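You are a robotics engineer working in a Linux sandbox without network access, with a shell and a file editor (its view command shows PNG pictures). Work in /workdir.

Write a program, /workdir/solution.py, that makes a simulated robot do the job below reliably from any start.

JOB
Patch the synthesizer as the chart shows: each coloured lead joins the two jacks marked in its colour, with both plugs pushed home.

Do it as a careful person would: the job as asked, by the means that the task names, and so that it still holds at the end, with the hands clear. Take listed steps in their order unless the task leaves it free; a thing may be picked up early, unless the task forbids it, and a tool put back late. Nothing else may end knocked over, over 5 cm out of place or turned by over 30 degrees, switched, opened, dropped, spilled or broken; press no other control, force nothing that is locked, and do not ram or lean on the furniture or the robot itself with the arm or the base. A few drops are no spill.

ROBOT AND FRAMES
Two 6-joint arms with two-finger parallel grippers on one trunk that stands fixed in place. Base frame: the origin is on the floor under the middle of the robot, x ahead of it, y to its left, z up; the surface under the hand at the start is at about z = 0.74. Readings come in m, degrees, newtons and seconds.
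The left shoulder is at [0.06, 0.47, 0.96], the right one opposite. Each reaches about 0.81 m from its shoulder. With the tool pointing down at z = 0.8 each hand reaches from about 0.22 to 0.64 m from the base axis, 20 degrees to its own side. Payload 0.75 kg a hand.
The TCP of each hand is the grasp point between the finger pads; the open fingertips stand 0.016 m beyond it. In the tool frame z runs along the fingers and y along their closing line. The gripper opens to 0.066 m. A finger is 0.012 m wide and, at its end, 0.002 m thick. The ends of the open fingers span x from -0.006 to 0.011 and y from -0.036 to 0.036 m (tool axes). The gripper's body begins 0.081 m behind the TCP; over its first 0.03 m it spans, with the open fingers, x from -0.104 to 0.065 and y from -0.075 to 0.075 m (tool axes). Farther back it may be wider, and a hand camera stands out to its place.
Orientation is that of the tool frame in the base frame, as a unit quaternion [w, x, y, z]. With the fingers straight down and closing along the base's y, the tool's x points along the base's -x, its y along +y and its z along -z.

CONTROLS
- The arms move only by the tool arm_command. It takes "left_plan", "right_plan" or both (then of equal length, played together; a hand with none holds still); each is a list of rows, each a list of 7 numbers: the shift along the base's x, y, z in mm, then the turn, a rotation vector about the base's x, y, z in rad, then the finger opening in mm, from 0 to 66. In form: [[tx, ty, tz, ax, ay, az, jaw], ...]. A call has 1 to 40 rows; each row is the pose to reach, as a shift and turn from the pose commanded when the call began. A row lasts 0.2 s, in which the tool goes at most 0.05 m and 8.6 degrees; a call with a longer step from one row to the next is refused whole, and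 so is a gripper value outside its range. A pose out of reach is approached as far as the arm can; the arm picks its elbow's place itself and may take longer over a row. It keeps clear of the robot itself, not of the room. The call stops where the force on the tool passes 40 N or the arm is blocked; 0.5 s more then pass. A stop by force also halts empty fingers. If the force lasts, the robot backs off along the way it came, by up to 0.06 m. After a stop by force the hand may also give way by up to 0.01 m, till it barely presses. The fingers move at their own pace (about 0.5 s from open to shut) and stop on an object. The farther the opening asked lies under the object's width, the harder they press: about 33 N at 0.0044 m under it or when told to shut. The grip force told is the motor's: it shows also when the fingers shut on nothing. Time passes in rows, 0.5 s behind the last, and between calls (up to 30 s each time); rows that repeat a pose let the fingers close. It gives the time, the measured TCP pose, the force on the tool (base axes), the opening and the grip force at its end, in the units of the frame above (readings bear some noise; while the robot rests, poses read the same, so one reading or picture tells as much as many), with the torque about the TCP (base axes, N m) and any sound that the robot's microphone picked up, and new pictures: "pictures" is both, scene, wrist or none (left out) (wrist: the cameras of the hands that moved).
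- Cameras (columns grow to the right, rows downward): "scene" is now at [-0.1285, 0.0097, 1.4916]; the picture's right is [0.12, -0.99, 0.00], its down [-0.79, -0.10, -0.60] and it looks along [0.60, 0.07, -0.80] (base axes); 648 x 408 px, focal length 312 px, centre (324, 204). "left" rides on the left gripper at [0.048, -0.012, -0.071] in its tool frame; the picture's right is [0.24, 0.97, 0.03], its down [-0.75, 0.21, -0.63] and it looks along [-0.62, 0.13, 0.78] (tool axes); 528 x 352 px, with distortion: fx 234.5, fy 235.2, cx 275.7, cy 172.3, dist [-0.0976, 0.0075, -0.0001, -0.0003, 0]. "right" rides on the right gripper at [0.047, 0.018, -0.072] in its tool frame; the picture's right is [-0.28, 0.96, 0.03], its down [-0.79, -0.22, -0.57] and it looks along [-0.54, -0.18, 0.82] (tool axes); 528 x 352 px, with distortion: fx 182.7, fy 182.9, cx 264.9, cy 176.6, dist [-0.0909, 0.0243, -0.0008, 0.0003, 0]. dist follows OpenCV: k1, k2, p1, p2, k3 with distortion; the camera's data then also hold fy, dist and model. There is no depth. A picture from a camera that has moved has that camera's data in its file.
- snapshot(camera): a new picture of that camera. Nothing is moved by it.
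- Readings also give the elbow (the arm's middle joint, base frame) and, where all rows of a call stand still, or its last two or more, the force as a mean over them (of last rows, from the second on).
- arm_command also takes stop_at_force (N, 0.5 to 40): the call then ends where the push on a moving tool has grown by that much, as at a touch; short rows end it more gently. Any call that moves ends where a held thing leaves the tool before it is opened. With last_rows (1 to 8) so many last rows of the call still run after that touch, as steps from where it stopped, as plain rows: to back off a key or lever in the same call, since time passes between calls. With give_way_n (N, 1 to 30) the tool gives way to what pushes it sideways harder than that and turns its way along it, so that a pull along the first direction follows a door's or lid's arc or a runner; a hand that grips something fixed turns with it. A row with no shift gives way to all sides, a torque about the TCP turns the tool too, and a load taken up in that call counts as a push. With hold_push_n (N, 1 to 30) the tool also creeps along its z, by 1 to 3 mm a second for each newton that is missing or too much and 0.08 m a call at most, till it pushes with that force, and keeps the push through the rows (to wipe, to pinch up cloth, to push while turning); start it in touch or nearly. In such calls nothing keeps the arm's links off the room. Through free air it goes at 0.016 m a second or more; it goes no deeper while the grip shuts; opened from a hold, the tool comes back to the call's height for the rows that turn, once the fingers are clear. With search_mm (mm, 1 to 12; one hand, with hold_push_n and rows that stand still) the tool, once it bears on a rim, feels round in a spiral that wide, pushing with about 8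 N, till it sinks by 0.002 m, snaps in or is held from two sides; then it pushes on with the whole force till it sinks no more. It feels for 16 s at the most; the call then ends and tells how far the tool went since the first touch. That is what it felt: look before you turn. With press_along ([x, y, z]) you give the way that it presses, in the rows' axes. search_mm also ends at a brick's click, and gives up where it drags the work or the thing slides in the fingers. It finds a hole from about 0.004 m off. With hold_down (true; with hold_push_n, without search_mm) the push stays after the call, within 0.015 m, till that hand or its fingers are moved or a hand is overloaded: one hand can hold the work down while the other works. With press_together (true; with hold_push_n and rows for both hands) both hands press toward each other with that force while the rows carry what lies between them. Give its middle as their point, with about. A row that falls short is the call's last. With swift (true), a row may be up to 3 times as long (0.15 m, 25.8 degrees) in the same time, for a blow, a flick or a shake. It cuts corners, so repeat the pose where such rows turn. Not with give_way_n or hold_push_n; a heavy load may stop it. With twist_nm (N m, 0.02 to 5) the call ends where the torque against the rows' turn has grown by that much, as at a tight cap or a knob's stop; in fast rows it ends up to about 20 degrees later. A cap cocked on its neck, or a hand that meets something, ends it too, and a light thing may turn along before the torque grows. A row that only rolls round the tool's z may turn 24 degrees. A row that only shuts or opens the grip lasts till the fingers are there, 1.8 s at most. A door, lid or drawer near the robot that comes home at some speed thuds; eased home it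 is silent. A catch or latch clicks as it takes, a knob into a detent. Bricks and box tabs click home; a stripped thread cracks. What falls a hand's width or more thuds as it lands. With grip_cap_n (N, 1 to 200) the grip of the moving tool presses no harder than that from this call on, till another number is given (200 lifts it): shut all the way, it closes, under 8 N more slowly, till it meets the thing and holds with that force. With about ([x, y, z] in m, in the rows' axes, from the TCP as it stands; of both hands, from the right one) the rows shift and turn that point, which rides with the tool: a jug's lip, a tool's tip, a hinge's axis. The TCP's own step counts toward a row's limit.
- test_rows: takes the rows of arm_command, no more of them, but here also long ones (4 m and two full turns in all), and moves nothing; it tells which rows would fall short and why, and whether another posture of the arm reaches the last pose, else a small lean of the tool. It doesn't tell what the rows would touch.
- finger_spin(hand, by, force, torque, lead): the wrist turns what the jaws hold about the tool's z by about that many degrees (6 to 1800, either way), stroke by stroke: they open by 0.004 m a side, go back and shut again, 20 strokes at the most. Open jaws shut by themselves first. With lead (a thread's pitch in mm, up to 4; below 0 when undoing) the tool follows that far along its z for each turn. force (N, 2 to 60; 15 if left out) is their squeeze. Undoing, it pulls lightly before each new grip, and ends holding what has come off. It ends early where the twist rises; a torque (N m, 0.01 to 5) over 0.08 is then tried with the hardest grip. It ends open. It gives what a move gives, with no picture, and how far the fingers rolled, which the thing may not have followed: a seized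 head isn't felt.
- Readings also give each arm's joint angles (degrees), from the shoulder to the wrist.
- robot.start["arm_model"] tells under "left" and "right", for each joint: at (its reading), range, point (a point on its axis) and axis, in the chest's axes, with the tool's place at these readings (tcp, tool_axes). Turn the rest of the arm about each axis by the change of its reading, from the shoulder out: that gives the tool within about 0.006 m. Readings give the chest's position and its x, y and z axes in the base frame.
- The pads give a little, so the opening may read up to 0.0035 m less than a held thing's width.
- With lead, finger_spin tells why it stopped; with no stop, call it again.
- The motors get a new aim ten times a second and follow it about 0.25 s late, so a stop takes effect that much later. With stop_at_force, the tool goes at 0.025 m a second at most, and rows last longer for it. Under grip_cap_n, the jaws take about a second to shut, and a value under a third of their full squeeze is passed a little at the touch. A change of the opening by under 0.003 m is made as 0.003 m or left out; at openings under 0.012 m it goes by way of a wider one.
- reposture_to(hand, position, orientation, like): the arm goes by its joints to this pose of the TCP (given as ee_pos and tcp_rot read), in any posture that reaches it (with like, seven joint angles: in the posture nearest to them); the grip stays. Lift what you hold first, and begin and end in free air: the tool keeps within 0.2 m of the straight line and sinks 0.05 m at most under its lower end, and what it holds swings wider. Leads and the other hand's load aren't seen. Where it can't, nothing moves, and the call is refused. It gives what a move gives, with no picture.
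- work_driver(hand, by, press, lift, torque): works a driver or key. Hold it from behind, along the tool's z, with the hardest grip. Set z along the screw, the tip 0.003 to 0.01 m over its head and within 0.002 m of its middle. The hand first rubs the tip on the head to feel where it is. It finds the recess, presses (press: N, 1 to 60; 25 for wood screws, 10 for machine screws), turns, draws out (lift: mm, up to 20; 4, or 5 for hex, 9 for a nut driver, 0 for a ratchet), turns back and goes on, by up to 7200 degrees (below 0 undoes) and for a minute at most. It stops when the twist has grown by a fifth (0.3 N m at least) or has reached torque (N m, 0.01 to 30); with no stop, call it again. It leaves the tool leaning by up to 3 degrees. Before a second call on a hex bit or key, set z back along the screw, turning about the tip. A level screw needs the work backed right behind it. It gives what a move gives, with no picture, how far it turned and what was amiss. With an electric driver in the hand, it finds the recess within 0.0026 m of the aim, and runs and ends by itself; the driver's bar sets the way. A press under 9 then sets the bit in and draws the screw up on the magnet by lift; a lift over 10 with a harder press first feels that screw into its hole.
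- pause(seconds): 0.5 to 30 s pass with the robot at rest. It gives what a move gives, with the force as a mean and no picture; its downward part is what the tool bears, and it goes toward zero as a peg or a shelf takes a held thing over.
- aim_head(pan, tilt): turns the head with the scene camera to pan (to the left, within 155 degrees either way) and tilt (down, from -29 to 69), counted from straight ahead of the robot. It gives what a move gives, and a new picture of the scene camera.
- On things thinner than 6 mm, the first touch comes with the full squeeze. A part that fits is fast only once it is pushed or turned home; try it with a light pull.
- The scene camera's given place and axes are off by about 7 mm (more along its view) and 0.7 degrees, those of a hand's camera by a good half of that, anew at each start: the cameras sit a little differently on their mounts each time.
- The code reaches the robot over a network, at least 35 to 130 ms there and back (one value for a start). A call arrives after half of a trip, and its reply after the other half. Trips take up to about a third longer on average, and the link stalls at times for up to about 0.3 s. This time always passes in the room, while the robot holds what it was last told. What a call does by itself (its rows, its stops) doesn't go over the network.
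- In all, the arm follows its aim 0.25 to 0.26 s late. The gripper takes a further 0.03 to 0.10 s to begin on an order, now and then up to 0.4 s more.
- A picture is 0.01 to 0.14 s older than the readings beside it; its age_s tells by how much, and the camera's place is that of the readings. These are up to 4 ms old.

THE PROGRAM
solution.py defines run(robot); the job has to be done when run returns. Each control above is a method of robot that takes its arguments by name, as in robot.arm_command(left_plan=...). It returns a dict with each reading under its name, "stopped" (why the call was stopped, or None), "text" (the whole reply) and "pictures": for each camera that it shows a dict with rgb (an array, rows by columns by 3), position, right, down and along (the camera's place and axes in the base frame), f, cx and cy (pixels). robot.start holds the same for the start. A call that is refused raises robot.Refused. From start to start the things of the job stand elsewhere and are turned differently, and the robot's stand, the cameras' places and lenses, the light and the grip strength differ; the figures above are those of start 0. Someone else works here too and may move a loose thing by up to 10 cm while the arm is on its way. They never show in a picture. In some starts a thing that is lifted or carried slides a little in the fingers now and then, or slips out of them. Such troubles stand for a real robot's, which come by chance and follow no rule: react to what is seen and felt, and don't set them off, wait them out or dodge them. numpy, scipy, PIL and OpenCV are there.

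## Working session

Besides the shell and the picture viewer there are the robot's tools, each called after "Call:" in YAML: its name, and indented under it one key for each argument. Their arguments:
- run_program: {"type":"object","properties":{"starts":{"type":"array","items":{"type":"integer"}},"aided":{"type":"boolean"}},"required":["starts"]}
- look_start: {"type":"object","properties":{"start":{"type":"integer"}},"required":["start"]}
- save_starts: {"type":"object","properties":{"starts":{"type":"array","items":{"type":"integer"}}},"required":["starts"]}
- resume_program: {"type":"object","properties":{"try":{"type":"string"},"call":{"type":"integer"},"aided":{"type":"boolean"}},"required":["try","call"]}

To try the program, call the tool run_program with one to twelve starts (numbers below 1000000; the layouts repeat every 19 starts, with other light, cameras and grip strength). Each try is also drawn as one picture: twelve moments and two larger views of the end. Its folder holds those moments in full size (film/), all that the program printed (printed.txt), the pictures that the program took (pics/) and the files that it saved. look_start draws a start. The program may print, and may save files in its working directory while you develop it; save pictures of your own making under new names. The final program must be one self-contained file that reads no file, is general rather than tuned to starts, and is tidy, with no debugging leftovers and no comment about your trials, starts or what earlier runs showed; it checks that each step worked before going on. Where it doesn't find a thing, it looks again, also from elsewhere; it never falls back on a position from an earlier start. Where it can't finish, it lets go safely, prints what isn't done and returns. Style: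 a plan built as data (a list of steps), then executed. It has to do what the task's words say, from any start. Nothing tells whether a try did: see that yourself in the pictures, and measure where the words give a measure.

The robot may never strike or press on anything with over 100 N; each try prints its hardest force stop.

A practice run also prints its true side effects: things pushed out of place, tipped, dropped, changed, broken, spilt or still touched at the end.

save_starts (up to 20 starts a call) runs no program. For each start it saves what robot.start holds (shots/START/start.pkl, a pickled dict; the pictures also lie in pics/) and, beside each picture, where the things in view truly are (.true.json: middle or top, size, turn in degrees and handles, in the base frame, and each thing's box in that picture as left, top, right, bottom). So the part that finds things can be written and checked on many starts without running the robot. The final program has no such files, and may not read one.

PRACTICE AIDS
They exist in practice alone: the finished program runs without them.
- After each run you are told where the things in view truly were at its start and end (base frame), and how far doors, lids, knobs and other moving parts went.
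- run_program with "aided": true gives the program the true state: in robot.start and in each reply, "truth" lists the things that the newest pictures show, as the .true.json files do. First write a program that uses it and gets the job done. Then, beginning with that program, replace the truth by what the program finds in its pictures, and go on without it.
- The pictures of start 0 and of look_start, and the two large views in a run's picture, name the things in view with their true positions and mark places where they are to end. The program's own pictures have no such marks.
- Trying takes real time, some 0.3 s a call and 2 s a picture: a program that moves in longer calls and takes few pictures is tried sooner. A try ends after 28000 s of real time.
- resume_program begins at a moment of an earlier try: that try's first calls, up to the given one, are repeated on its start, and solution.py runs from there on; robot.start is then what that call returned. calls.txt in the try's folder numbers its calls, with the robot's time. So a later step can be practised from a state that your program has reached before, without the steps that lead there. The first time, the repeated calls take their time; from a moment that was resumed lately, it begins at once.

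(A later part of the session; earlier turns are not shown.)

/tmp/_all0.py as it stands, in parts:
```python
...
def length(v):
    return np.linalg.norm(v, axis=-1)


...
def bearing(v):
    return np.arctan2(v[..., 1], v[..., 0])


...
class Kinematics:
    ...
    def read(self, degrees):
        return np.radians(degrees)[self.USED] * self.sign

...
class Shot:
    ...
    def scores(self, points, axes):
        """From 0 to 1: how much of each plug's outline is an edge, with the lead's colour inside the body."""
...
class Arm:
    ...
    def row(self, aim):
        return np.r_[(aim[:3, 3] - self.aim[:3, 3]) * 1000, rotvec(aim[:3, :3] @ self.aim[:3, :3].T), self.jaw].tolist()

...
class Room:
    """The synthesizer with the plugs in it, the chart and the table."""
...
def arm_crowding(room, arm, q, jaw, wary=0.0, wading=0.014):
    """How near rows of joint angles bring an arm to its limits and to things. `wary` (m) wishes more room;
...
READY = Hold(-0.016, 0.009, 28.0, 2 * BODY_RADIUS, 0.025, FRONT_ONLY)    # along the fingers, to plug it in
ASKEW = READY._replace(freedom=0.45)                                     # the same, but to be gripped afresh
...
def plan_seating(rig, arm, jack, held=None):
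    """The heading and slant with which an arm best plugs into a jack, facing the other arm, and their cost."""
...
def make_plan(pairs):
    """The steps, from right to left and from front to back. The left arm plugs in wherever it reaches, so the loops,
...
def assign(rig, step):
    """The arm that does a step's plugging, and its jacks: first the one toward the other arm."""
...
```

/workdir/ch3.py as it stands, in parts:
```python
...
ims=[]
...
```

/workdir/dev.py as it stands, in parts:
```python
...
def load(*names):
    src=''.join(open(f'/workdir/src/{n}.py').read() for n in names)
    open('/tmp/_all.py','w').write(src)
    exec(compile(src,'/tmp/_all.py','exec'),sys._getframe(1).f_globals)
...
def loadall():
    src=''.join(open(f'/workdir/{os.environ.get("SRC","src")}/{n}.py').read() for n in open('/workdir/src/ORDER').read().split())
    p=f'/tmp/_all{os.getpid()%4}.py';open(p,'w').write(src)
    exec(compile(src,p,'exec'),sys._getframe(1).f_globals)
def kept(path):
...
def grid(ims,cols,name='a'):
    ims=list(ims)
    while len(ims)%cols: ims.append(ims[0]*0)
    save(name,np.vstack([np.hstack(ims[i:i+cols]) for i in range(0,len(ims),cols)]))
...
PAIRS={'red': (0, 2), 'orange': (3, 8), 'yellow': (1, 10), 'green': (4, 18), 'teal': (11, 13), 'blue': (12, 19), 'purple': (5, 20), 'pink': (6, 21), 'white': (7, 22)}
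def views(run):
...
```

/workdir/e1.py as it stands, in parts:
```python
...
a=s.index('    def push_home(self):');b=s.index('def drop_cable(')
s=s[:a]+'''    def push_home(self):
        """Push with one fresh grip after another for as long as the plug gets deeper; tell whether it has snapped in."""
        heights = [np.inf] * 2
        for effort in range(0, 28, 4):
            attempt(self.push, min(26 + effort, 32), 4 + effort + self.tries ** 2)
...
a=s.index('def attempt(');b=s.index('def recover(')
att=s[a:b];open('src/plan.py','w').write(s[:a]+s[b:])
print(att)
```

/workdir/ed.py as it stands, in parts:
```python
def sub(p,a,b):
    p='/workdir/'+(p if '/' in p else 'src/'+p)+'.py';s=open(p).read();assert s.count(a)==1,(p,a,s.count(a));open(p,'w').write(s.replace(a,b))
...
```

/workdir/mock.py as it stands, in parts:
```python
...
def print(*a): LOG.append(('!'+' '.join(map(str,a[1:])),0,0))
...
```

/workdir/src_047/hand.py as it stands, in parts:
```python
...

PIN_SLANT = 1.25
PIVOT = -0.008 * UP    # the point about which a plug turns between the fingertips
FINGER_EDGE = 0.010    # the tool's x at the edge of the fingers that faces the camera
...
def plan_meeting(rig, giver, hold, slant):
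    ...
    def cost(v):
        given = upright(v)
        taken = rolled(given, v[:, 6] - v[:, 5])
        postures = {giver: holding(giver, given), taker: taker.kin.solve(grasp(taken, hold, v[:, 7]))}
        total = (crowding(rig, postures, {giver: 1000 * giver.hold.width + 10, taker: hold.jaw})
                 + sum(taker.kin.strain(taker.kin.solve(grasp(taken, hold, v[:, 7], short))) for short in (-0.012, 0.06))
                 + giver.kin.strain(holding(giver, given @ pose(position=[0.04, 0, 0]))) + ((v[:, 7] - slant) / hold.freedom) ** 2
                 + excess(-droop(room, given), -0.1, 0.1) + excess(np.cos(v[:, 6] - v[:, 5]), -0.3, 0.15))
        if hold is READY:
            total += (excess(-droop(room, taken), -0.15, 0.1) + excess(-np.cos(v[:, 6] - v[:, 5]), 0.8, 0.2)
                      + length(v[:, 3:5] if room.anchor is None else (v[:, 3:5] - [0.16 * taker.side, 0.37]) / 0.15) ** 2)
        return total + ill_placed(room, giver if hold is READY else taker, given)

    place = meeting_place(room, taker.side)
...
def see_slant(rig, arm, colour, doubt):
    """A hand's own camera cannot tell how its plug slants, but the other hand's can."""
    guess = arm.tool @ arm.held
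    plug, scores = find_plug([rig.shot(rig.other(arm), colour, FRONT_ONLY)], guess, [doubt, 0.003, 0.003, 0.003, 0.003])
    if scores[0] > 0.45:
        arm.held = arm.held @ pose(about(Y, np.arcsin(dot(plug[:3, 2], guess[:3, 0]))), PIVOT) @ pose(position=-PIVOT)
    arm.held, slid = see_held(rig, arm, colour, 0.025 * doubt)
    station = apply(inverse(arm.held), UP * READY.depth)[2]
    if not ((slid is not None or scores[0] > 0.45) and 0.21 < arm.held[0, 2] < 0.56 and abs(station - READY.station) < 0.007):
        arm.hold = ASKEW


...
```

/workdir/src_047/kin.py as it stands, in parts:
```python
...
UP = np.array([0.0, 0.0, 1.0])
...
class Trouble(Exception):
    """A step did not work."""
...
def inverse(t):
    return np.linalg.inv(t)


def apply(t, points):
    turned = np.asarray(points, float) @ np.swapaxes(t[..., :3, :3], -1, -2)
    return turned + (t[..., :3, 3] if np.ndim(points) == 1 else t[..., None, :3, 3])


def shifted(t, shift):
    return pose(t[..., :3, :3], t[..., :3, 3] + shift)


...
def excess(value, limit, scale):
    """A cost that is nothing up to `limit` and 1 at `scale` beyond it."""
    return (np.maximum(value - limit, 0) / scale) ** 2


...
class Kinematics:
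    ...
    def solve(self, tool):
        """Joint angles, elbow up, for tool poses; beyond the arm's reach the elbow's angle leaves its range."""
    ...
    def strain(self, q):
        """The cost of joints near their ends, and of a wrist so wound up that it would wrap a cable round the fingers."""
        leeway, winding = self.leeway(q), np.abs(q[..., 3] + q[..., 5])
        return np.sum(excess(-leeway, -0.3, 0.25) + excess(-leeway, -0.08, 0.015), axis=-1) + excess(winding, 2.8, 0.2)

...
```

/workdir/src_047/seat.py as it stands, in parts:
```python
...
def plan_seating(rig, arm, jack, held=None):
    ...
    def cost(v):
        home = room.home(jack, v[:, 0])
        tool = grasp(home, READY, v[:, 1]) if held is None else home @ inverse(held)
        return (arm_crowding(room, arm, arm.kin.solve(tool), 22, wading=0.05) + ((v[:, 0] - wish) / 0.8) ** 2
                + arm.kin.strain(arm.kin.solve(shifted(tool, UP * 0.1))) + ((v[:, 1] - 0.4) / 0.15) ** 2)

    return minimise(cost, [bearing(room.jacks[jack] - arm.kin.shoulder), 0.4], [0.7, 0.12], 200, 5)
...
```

```bash
cd /workdir && python - <<'EOF'
import pickle
V,F=pickle.load(open('runs/047_start153/views.pkl','rb'))
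print([(n,V[n]['cam'][0],V[n]['who'][:9]) for n in V if 935<n<1432 and V[n]['who'] not in('see_plug',)])
EOF
```

```text
[(938, 's', 'track_pan'), (944, 'l', 'see_own'), (945, 'l', 'see_jacks'), (948, 'l', 'see_jacks'), (965, 'l', 'see_jacks'), (966, 'l', 'see_own'), (983, 'l', 'see_jacks'), (984, 'l', 'see_own'), (1002, 'l', 'see_own'), (1012, 'l', 'see_own'), (1026, 'l', 'see_own'), (1043, 'r', 'see_slant'), (1044, 'l', 'see_own'), (1045, 's', 'track_pan'), (1048, 'l', 'see_own'), (1049, 'l', 'see_jacks'), (1052, 'l', 'see_jacks'), (1069, 'l', 'see_jacks'), (1070, 'l', 'see_own'), (1087, 'l', 'see_jacks'), (1088, 'l', 'see_own'), (1098, 'l', '_missed'), (1099, 'l', 'see_own'), (1108, 'l', '_missed'), (1109, 'l', 'see_own'), (1118, 'l', '_missed'), (1119, 'l', 'see_own'), (1135, 'l', 'see_own'), (1146, 'l', 'see_own'), (1152, 'l', 'see_own'), (1157, 'l', 'see_own'), (1162, 'l', 'see_own'), (1179, 'r', 'see_slant'), (1180, 'l', 'see_own'), (1192, 'r', 'see_slant'), (1193, 'l', 'see_own'), (1212, 's', 'track_pan'), (1219, 'l', 'see_own'), (1220, 'l', 'see_jacks'), (1223, 'l', 'see_jacks'), (1240, 'l', 'see_jacks'), (1241, 'l', 'see_own'), (1258, 'l', 'see_jacks'), (1259, 'l', 'see_own'), (1276, 'l', 'see_own'), (1288, 'l', 'see_own'), (1301, 'l', 'see_own'), (1313, 'l', 'see_own'), (1325, 'l', 'see_own'), (1337, 'l', 'see_own'), (1354, 'r', 'see_slant'), (1355, 'l', 'see_own'), (1370, 'r', 'see_slant'), (1371, 'l', 'see_own'), (1388, 's', 'track_pan'), (1391, 'l', 'see_own'), (1392, 'l', 'see_jacks'), (1395, 'l', 'see_jacks'), (1412, 'l', 'see_jacks'), (1413, 'l', 'see_own'), (1427, 'l', 'plug_in')]
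```

```bash
cd /workdir && cat > cz.py <<'EOF'
from dev import *; loadall()
# cz.py cols run:n,n  crops round the fingertips
cols=int(sys.argv[1]);ims=[]
for spec in sys.argv[2:]:
    run,ns=spec.split(':');V,F=pickle.load(open('/workdir/runs/%03d_start%s/views.pkl'%(int(run.split('_')[0]),run.split('_')[1]),'rb'))
    for n in map(int,ns.split(',')):
        im=cv2.imdecode(V[n]['picture']['rgb'],1)[::-1,::-1]
        im=np.ascontiguousarray(cv2.resize(im[90:290,175:375] if V[n]['cam']=='left' else im[100:270,180:350],(300,300),interpolation=cv2.INTER_CUBIC))
        cv2.putText(im,'%s:%d'%(run,n),(4,13),0,.45,(255,255,0),1);ims.append(im)
grid(ims,cols)
EOF
python cz.py 5 47_153:945,965,983,1002,1026,1049,1087,1098,1118,1135,1162,1220,1258,1276,1337,1392,1412,1427
```

```text
(no output)
```

View /workdir/v/a.png

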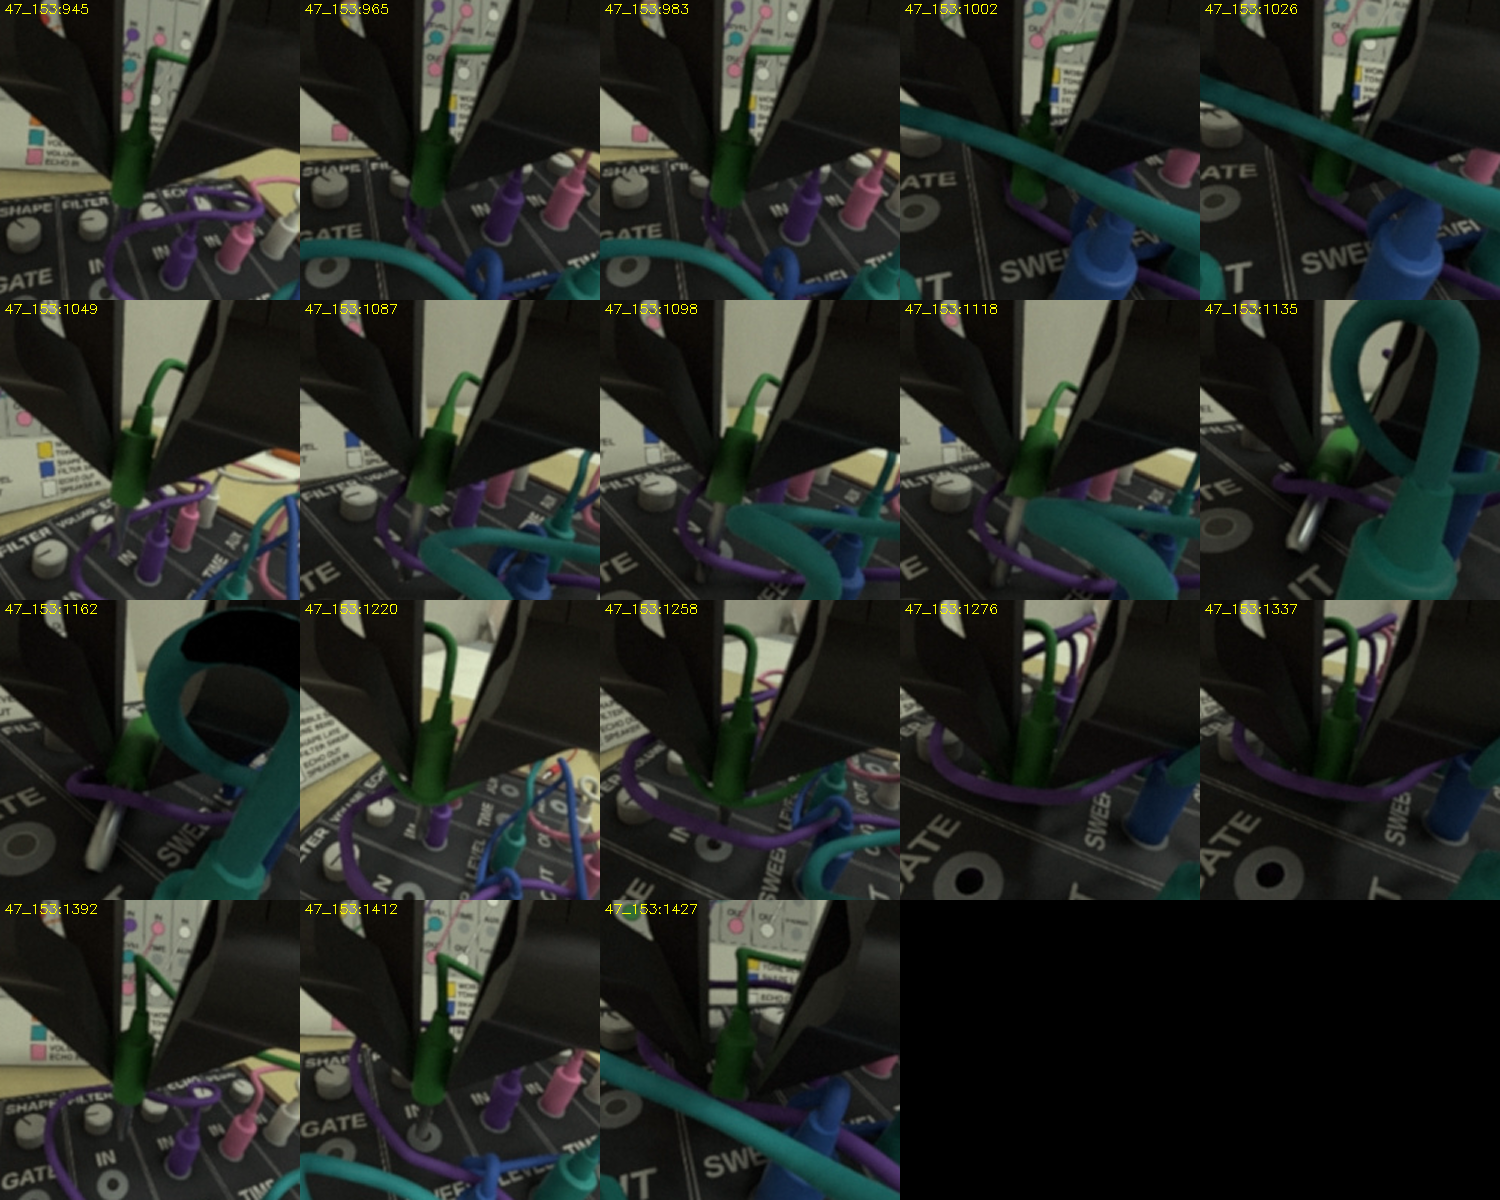

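```bash
cd /workdir && cat > sl.py <<'EOF'
import os; os.environ['OPENBLAS_NUM_THREADS']='1'
from dev import *; loadall()
plan=make_plan(PAIRS);out={}
for d in sorted(glob.glob('/workdir/runs/04[567]_start*'),key=lambda d:int(d.split('start')[1])%19):
    S=sorted(glob.glob(d+'/state_*'),key=lambda p:int(p.split('_')[-1][:-4]))
    if not S: continue
    rig=kept(S[0])[0];rig.room.__dict__={**Room(None,None).__dict__,**rig.room.__dict__};n=int(d.split('start')[1]);row=[];w=''
    for st in plan:
        rig.room.lead=st.colour;a,js=assign(rig,st);w+=a.hand[0]
        for j in js:
            v,c=plan_seating(rig,a,j);rig.room.seated[j]=st.colour
            if abs(v[1]-.4)>.1 or c>5: row.append('%s%d %s %.2f c%.1f'%(st.colour[:3],j,a.hand[0],v[1],c))
    print(n%19,n,w,*row,sep=' | ')
EOF
timeout 570 python sl.py > /tmp/sl0.txt; cat /tmp/sl0.txt
```

```text
0 | 133 | rrlllllll | pin6 r 0.51 c1.5
0 | 152 | rrlllllll | pin6 r 0.51 c1.5
1 | 96 | rllllllll
1 | 153 | rllllllll
2 | 97 | lllllllll
2 | 154 | lllllllll
3 | 155 | rrrllllll | gre4 l 0.52 c2.5
3 | 98 | rrrllllll | gre4 l 0.53 c2.5
4 | 99 | rrrllllll
4 | 99 | rrrllllll
5 | 138 | rllllllll
6 | 139 | rrlllllll
6 | 120 | rrlllllll
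7 | 140 | rllllllll
8 | 160 | lllllllll
8 | 122 | lllllllll
9 | 161 | rllllllll
9 | 142 | rllllllll
10 | 143 | rllllllll
11 | 163 | rllllllll
11 | 144 | rllllllll
12 | 126 | rrrllllll
12 | 164 | rrrllllll
13 | 127 | rllllllll
13 | 146 | rllllllll
14 | 147 | rrrllllll | tea13 l 0.51 c1.7 | gre4 l 0.51 c1.9
14 | 166 | rrrllllll | tea13 l 0.51 c1.6 | gre4 l 0.52 c1.9
15 | 167 | lllllllll
15 | 129 | lllllllll
16 | 149 | rrlllllll
17 | 131 | rllllllll
17 | 169 | rllllllll
18 | 132 | lllllllll
18 | 151 | lllllllll
18 | 170 | lllllllll
```

```bash
cd /workdir && cat > sl2.py <<'EOF'
import os; os.environ['OPENBLAS_NUM_THREADS']='1'
from dev import *; loadall()
plan=make_plan(PAIRS)
for d in sorted(glob.glob('/workdir/runs/04[567]_start*')):
    S=sorted(glob.glob(d+'/state_*'),key=lambda p:int(p.split('_')[-1][:-4]));last=None;o=[]
    for p in S[:16]+S[-1:]:
        r=kept(p)[0].room;P=r.panel[:3,3]
        if last is None or length(P-last)>.008: o.append('%s %s %.0f'%(p.split('_')[-1][:-4],P[:2].round(3),np.degrees(bearing(r.panel[:3,0]))));last=P
    if len(o)>1 or 'moved while' in open(d+'/out.txt').read(): print(d[-12:],o,'moved while' in open(d+'/out.txt').read())
rig=kept('047_start152/state_291.bin')[0]
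for st in plan[1:]:
    print(st.colour,[(a.hand[0],j,'%.2f c%.1f'%(lambda r:(r[0][1],r[1]))(plan_seating(rig,a,j))) for a in rig.arms for j in st.jacks])
EOF
timeout 570 python sl2.py
```

```text
046_start144 ['75 [0.374 0.042] 2', '1501 [ 0.316 -0.006] 21'] False
/046_start99 ['75 [0.468 0.017] -4', '1544 [0.45  0.025] -9'] False
pink [('l', 6, '0.60 c3.6'), ('l', 21, '0.40 c0.0'), ('r', 6, '0.51 c2.3'), ('r', 21, '0.42 c1.1')]
purple [('l', 5, '0.49 c1.0'), ('l', 20, '0.40 c0.0'), ('r', 5, '0.67 c5.8'), ('r', 20, '0.54 c2.4')]
blue [('l', 12, '0.40 c0.0'), ('l', 19, '0.40 c0.0'), ('r', 12, '0.72 c6.9'), ('r', 19, '0.79 c8.8')]
teal [('l', 11, '0.40 c0.0'), ('l', 13, '0.41 c0.1'), ('r', 11, '0.86 c54.8'), ('r', 13, '0.53 c2.6')]
green [('l', 4, '0.43 c0.2'), ('l', 18, '0.40 c0.0'), ('r', 4, '0.90 c28.0'), ('r', 18, '0.82 c489.9')]
orange [('l', 3, '0.41 c0.0'), ('l', 8, '0.40 c0.0'), ('r', 3, '0.91 c592.1'), ('r', 8, '0.90 c4344.9')]
yellow [('l', 1, '0.40 c0.0'), ('l', 10, '0.40 c0.0'), ('r', 1, '0.94 c3852.2'), ('r', 10, '0.91 c2401.2')]
red [('l', 0, '0.40 c0.0'), ('l', 2, '0.40 c0.0'), ('r', 0, '0.93 c5061.4'), ('r', 2, '1.01 c2843.0')]
```

```bash
cd /workdir && python - <<'EOF'
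import re,glob,numpy as np,collections
R=[]
for f in glob.glob('runs/04[3567]_start*/out.txt'):
    t=open(f).read()
    for blk in t.split('PLUG_IN')[1:]:
        m=re.search(r'aim held \S+ \S+ \S+ phi (\S+)',blk)
        if not m: continue
        blk=re.split('HAND_OVER|LAY_CABLE|RECOVER|PICK_UP',blk)[0]
        R.append((float(m[1]),'not find' in blk,'not go home' in blk))
R=np.array(R)
for a,b in[(0,16),(16,19),(19,22),(22,25),(25,28),(28,30),(30,32),(32,40)]:
    k=(R[:,0]>=a)&(R[:,0]<b);print(a,b,k.sum(),R[k,1:].sum(axis=0))
C=collections.Counter()
for f in glob.glob('runs/04[567]_start*/out.txt'):
    for l in open(f):
        if l.startswith('Trouble'): C[re.sub('left|right|red|orange|yellow|green|teal|blue|purple|pink','_',l[9:60].strip())]+=1
print(C.most_common())
EOF
```

```text
0 16 4 [1. 0.]
16 19 6 [0. 0.]
19 22 195 [7. 2.]
22 25 543 [23.  8.]
25 28 60 [4. 0.]
28 30 18 [1. 0.]
30 32 8 [2. 0.]
32 40 9 [0. 2.]
[('the _ hand does not see the white plug', 44), ('the _ plug does not find its jack', 22), ('the _ hand got no good hold', 16), ('the white plug does not find its jack', 9), ('the _ plug does not go home', 7), ('something holds the _ arm back', 7), ('the _ plug has turned in the _ hand', 6), ('no _ plug was found that can be picked up', 4), ('the _ lead had to be laid elsewhere first', 3), ('the white plug has turned in the _ hand', 3), ('the _ arm cannot go straight there', 2), ('a move was stopped: stopped in row 4 (_ hand):', 2), ('the _ hand does not see the _ plug', 2), ('something lies in the way of the _ plug', 2), ('the white plug is no longer where it was seen', 1), ('the white lead had to be laid elsewhere first', 1), ('a move was stopped: out of reach', 1), ('a move was stopped: stopped in row 5 (_ hand):', 1), ('a move was stopped: stopped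 in row 26 (_ hand):', 1), ('a move was stopped: stopped in row 17 (_ hand):', 1), ('a move was stopped: stopped in row 2 (_ hand): t', 1), ('the white plug does not go home', 1), ('there is no room for the _ hand to look', 1)]
```

```bash
cd /workdir && python - <<'EOF'
from ed import *
sub('seat','''        return (arm_crowding(room, arm, arm.kin.solve(tool), 22, wading=0.05) + ((v[:, 0] - wish) / 0.8) ** 2
                + arm.kin.strain(arm.kin.solve(shifted(tool, UP * 0.1))) + ((v[:, 1] - 0.4) / 0.15) ** 2)''',
'''        return (arm_crowding(room, arm, arm.kin.solve(tool), 22, wading=0.05) + ((v[:, 0] - wish) / 0.8) ** 2
                + arm.kin.strain(arm.kin.solve(shifted(tool, UP * 0.1))) + ((v[:, 1] - 0.4) / 0.15) ** 2
                + excess(v[:, 1], SLANTS[1] - 0.05, 0.04))''')
sub('hand','''    station = apply(inverse(arm.held), UP * READY.depth)[2]
    if not ((slid is not None or scores[0] > 0.45) and 0.21 < arm.held[0, 2] < 0.56 and abs(station - READY.station) < 0.007):
        arm.hold = ASKEW''',
'''    station = apply(inverse(arm.held), UP * READY.depth)[2]
    slants_well = SLANTS[0] < np.arcsin(arm.held[0, 2]) < SLANTS[1] or abs(arm.held[0, 2] - arm.gripped[0, 2]) < 0.04
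    if not ((slid is not None or scores[0] > 0.45) and slants_well and abs(station - READY.station) < 0.007):
        arm.hold = ASKEW''')
sub('hand','''PIN_SLANT = 1.25
''','''PIN_SLANT = 1.25       # the angle between the fingers and a plug that they hold by its pin
SLANTS = (0.21, 0.55)  # and its limits for a plug that they are to push home
''')
sub('hand','''    if hold is READY:
        see_slant(rig, taker, colour, 0.08)
''','''    if hold is READY:
        see_slant(rig, taker, colour, 0.08)
    if taker.hold is ASKEW:
        raise Trouble("the %s plug sits askew in the %s hand" % (colour, taker.hand))
''')
EOF
sed -n 3,12p src/hand.py; grep -l Traceback runs/04*/out.txt runs/04*/printed.txt; sed -n 40,95p src/kin.py; cat src/cam.py src/chart.py; cat build.py
```

```text
# ---------------------------------------------------------------------------------------------- from hand to hand

PIN_SLANT = 1.25       # the angle between the fingers and a plug that they hold by its pin
SLANTS = (0.21, 0.55)  # and its limits for a plug that they are to push home
PIVOT = -0.008 * UP    # the point about which a plug turns between the fingertips
FINGER_EDGE = 0.010    # the tool's x at the edge of the fingers that faces the camera
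BLOOM = 1.02           # so much larger a plug looks between the dark fingers


def upright(values):

def unit(v):
    return np.asarray(v, float) / (length(v)[..., None] + 1e-12)


def dot(a, b):
    return np.sum(a * b, axis=-1)


def vector(x, y, z):
    return np.stack(np.broadcast_arrays(x, y, z), -1).astype(float)


def heading(angle):
    return vector(np.cos(angle), np.sin(angle), 0)


def bearing(v):
    return np.arctan2(v[..., 1], v[..., 0])


def turn(spin):
    return Rotation.from_rotvec(spin).as_matrix()


def rotvec(matrix):
    return Rotation.from_matrix(matrix).as_rotvec()


def about(axis, angle):
    out, i, j = np.zeros(np.shape(angle) + (3, 3)), (axis + 1) % 3, (axis + 2) % 3
    out[..., axis, axis] = 1
    out[..., i, i] = out[..., j, j] = np.cos(angle)
    out[..., j, i], out[..., i, j] = np.sin(angle), -np.sin(angle)
    return out


def pose(rotation=np.eye(3), position=np.zeros(3)):
    out = np.zeros(np.broadcast_shapes(np.shape(rotation)[:-2], np.shape(position)[:-1]) + (4, 4))
    out[..., :3, :3], out[..., :3, 3], out[..., 3, 3] = rotation, position, 1
    return out


def inverse(t):
    return np.linalg.inv(t)


def apply(t, points):
    turned = np.asarray(points, float) @ np.swapaxes(t[..., :3, :3], -1, -2)
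    return turned + (t[..., :3, 3] if np.ndim(points) == 1 else t[..., None, :3, 3])


def shifted(t, shift):
    return pose(t[..., :3, :3], t[..., :3, 3] + shift)




# ---------------------------------------------------------------------------------------------- pictures

class View:
    """A picture with its lens and its camera's pose."""

    def __init__(self, picture, place=None):
        self.picture, self.rgb = picture, picture["rgb"]
        self.f = np.array([picture["f"], picture.get("fy", picture["f"])], float)
        self.centre = np.array([picture["cx"], picture["cy"]], float) - 0.5
        self.dist = np.array(picture.get("dist", np.zeros(5)), float)
        self.told = pose(frame(picture["along"], np.array(picture["right"])), picture["position"])
        self.place = self.told if place is None else place

    def at(self, place):
        return View(self.picture, place)

    @property
    def eye(self):
        return self.place[:3, 3]

    def bend(self, x, y):
        k1, k2, p1, p2, k3 = self.dist
        r2 = np.minimum(x * x + y * y, 3.0)
        gain = 1 + r2 * (k1 + r2 * (k2 + r2 * k3))
        return gain, 2 * p1 * x * y + p2 * (r2 + 2 * x * x), p1 * (r2 + 2 * y * y) + 2 * p2 * x * y

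    def depth(self, points):
        return (np.asarray(points) - self.eye) @ self.place[:3, 2]

    def project(self, points):
        p = (np.asarray(points, float) - self.eye) @ self.place[:3, :3]
        z = np.maximum(p[..., 2], 1e-4)
        x, y = np.clip(p[..., 0] / z, -20, 20), np.clip(p[..., 1] / z, -20, 20)
        gain, dx, dy = self.bend(x, y)
        return np.stack([x * gain + dx, y * gain + dy], -1) * self.f + self.centre

    def rays(self, pixels):
        n = (np.asarray(pixels, float) - self.centre) / self.f
        x, y = n[..., 0], n[..., 1]
        for _ in range(12):
            gain, dx, dy = self.bend(x, y)
            x, y = (n[..., 0] - dx) / gain, (n[..., 1] - dy) / gain
        return unit(np.stack([x, y, np.ones_like(x)], -1)) @ self.place[:3, :3].T

    def on_plane(self, pixels, point, normal=UP):
        rays = self.rays(pixels)
        return self.eye + rays * (np.dot(point - self.eye, normal) / (rays @ normal))[..., None]

    def inside(self, pixels, margin=2):
        h, w = self.rgb.shape[:2]
        return np.all((pixels > margin) & (pixels < np.array([w, h]) - 1 - margin), axis=-1)


def sample(image, pixels, outside=0):
    """Bilinear values of an image at an array of (column, row) places."""
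    flat = np.asarray(pixels, np.float32).reshape(-1, 2)
    padded = np.concatenate([flat, np.zeros((-len(flat) % 256, 2), np.float32)]).reshape(-1, 256, 2)
    if not len(flat):
        return np.zeros(pixels.shape[:-1] + image.shape[2:], image.dtype)
    values = cv2.remap(image, padded, None, cv2.INTER_LINEAR, borderValue=(outside,) * 4)
    return values.reshape((-1,) + image.shape[2:])[:len(flat)].reshape(pixels.shape[:-1] + image.shape[2:])


# ---------------------------------------------------------------------------------------------- the chart
# Its frame: origin amid its lower edge, x up its face, y to the left, z out of its face; nominal measures.

CHART_HEIGHT, CHART_SIDE, CHART_SLOPE = 0.283, 0.2, np.radians(60)
DOTS = np.array([[0.180 - 0.042 * row, (3.5 - column) * 0.0383, 0.0] for row in range(ROWS) for column in range(COLUMNS)])


def chart_drawing(points):
    """How dark and how colourful a chart is at points of its frame, whatever patch it shows."""
    def patch(low, high):
        return box_gap(points[..., :2], low, high) < 0

    dark = 0.55 * patch([0.259, -0.157], [0.277, 0.189]) + 0.25 * patch([0.074, -0.159], [0.254, 0.159])
    dark += 0.2 * patch([0.238, -0.15], [0.248, 0.15])
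    vivid = np.zeros_like(dark)
    for place in DOTS:
        vivid += 0.7 * (length(points - place) < 0.009)
        dark += 0.2 * patch(place[:2] + [0.012, -0.011], place[:2] + [0.02, 0.011])
    for key in sheet(np.array([0.057, 0.033]), np.array([0.181, 0.051, -0.078])).reshape(-1, 3)[:, :2]:
        vivid += patch(key - 0.0095, key + 0.0095)
        dark += 0.3 * patch(key - [0.009, 0.08], key + [0.009, -0.014])
    return np.dstack([dark + 0.4 * vivid, vivid]).astype(np.float32)


def find_chart(view, tint, table):
    """The chart's pose, its size factor and how well it matched, from a picture of the head."""
    step = 0.004
    rgb = view.rgb * tint.gain
    layers = np.dstack([-np.log(rgb.mean(axis=2) + 60), 1.5 * length(chroma(rgb))]).astype(np.float32)
    points = sheet(np.arange(0.022, 0.282, step), np.arange(-49, 50) * step)
    drawing = cv2.GaussianBlur(chart_drawing(points), (0, 0), 0.7)

    def standing(x, y, yaw):
        return pose(about(Z, yaw) @ about(Y, -CHART_SLOPE), vector(x, y, table + 0.003))

    def match(x, yaw, size=1.07):
        plane = apply(standing(x, 0, yaw), sheet(np.arange(-0.03, 0.335, step), np.arange(-135, 161) * step) * size)
        score = cv2.matchTemplate(sample(layers, view.project(plane)), drawing, cv2.TM_CCOEFF_NORMED)
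        i, j = np.unravel_index(np.argmax(score), score.shape)
        foot = plane[i, j + 49] - 0.022 * size * standing(x, 0, yaw)[:3, 0]
        return score[i, j], *view.on_plane(view.project(foot), UP * (table + 0.003))[:2], yaw

    def mismatch(values):
        charts = standing(*values.T[:3])
        charts[:, :3, :3] *= values[:, 3, None, None]
        seen, drawn = sample(layers, view.project(apply(charts, points.reshape(-1, 3)[::2]))), drawing.reshape(-1, 2)[::2]
        return -unit((seen - seen.mean(axis=1, keepdims=True)).reshape(len(values), -1)) @ unit((drawn - drawn.mean(axis=0)).ravel())

    rough = sorted(match(x, yaw) for x in np.arange(0.45, 0.95, 0.035) for yaw in np.radians(np.arange(-36, 37, 4)))
    values, cost = minimise(mismatch, [[*place[1:], size] for place in rough[-3:] for size in (1.0, 1.07, 1.14)],
                            [0.008, 0.005, 0.03, 0.035], 400, 12)
    return standing(*values[:3]), values[3], -cost


def read_chart(view, chart, size):
    """The two jacks of each colour as {colour: (jack, jack)}, or None if the dots are not plain to see."""
    def colours(points):
        near = sheet(np.linspace(-0.0025, 0.0025, 3), np.linspace(-0.0025, 0.0025, 3)).reshape(-1, 3)
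        return sample(view.rgb, view.project(apply(chart, (points[:, None] + near) * size))).mean(axis=1)

    ground = np.median(colours(DOTS[:COLUMNS] + [0.04, 0, 0]), axis=0)
    dots = colours(DOTS) / ground
    seen = np.column_stack([chroma(dots * 150), np.clip(5 * (dots.min(axis=1) - 0.88), 0, 0.6)])    # only white outshines the ground
    shades = np.array([[*shade, 0.6 * (name == "white")] for name, shade in PALETTE.items()] + [[0, 0, 0]])
    slots = np.r_[np.repeat(np.arange(len(PALETTE)), 2), [len(PALETTE)] * len(DOTS)]
    gaps = length(seen[:, None] - shades[slots])
    kinds = slots[linear_sum_assignment(gaps ** 2)[1]]
    pairs = {name: tuple(np.nonzero(kinds == kind)[0].tolist()) for kind, name in enumerate(PALETTE) if kind in kinds}
    plain = length(seen - shades[kinds]).max() < 0.36 and all(len(pair) == 2 for pair in pairs.values())
    return pairs if pairs and plain else None
import sys,base64,os
# build.py exp [try call]
open('/workdir/solution.py','w').write('def run(robot): print("BUILD FAILED")')
mods=open('/workdir/src/ORDER').read().split()
s=''.join(open(f'/workdir/src/{m}.py').read() for m in mods)
s+=''.join(open(f'/workdir/exp/{e}.py').read() for e in ['harness']+sys.argv[1].split(','))
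if len(sys.argv)>2:
    s+=f"\nRESUME_CALL={sys.argv[3]}\nSTATE={base64.b64encode(open(f'/workdir/runs/{sys.argv[2]}/state_{sys.argv[3]}.bin','rb').read())!r}\n"
else: s+="\nRESUME_CALL=0\nSTATE=None\n"
s+="LEADS=%s\nLIMIT=%s\n"%(os.environ.get('LEADS',9),os.environ.get('LIMIT',12))
s+="FORCE=%r\n"%os.environ.get("FORCE","").split()
open('/workdir/solution.py','w').write(s)
compile(s,'solution.py','exec')
```

```bash
cd /workdir && timeout 570 python sl.py > /tmp/sl1.txt; diff /tmp/sl0.txt /tmp/sl1.txt | grep '^>' ; sed -i '/^for d in/,/^    if len(o)/d' sl2.py; python sl2.py | head -3
```

```text
> 0 | 133 | rrlllllll | pin6 r 0.50 c1.5
> 0 | 152 | rrlllllll | pin6 r 0.50 c1.5
> 3 | 155 | rrrllllll | gre4 l 0.51 c2.6
> 3 | 98 | rrrllllll | gre4 l 0.51 c2.8
> 14 | 147 | rrrllllll | tea13 l 0.50 c1.7 | gre4 l 0.50 c1.9
> 14 | 166 | rrrllllll | tea13 l 0.50 c1.6 | gre4 l 0.50 c1.9
pink [('l', 6, '0.58 c8.5'), ('l', 21, '0.40 c0.0'), ('r', 6, '0.50 c2.3'), ('r', 21, '0.42 c1.1')]
purple [('l', 5, '0.49 c1.0'), ('l', 20, '0.40 c0.0'), ('r', 5, '0.63 c19.5'), ('r', 20, '0.52 c2.8')]
blue [('l', 12, '0.40 c0.0'), ('l', 19, '0.40 c0.0'), ('r', 12, '0.66 c27.3'), ('r', 19, '0.71 c45.4')]
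```

```bash
cd /workdir && cat > final.py <<'EOF'
s=''.join(open(f'/workdir/src/{m}.py').read() for m in open('/workdir/src/ORDER').read().split())
compile(s,'solution.py','exec');open('/workdir/solution.py','w').write(s)
EOF
timeout 200 python m3.py 0 | tail -2 | cut -c1-400; python lint.py | tail -1; python final.py && cp -r src src_048 && cp solution.py solution_048.py && wc -l solution.py && grep -n "open(\|pickle\|import \|print(\|truth" solution.py; python - <<'EOF'
import sys;sys.path.insert(0,'/workdir')
import solution as S,numpy as np
print(S.run,S.SLANTS)
EOF
```

```text
{'gapI1': [-97.5, -79.5, -50.4], 'gapI2': [-60.4, -34.6, -23.5], 'gapT2': [-90.1, -32.7, -17.0], 'plan_meeting': [3.0, 8.4, 9.6], 'plan_take': [0.9, 2.1, 12.3], 'hang_anew': [6.5, 7.8, 9.0], 'plan_waiting': [0.3, 8.4, 23.0], 'travel': [0.2, 4.4, 16.7], 'take_cable': [1.9, 9.2, 21.9], 'lay_cable': [4.7, 9.9, 17.0]}
[(0, 'red', 'take_cable', 22), (0, 'red', 'plan_waiting', 23), (0, 'red', 'lay_cable', 17), (0, 'red', 'travel', 17)]
unused globals set() attrs set() lines 2389 longest 133
2389 solution.py
7:from collections import Counter, namedtuple
9:import cv2
10:import numpy as np
11:from scipy.ndimage import maximum_filter
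12:from scipy.optimize import linear_sum_assignment
13:from scipy.spatial.transform import Rotation
32:        print("Trouble:", trouble)
2378:        print("Not done: no lead is patched")
2389:            print("Not done: the %s lead is not home in both its jacks" % step.colour)
<function run at 0x7f4463f23060> (0.21, 0.55)
```

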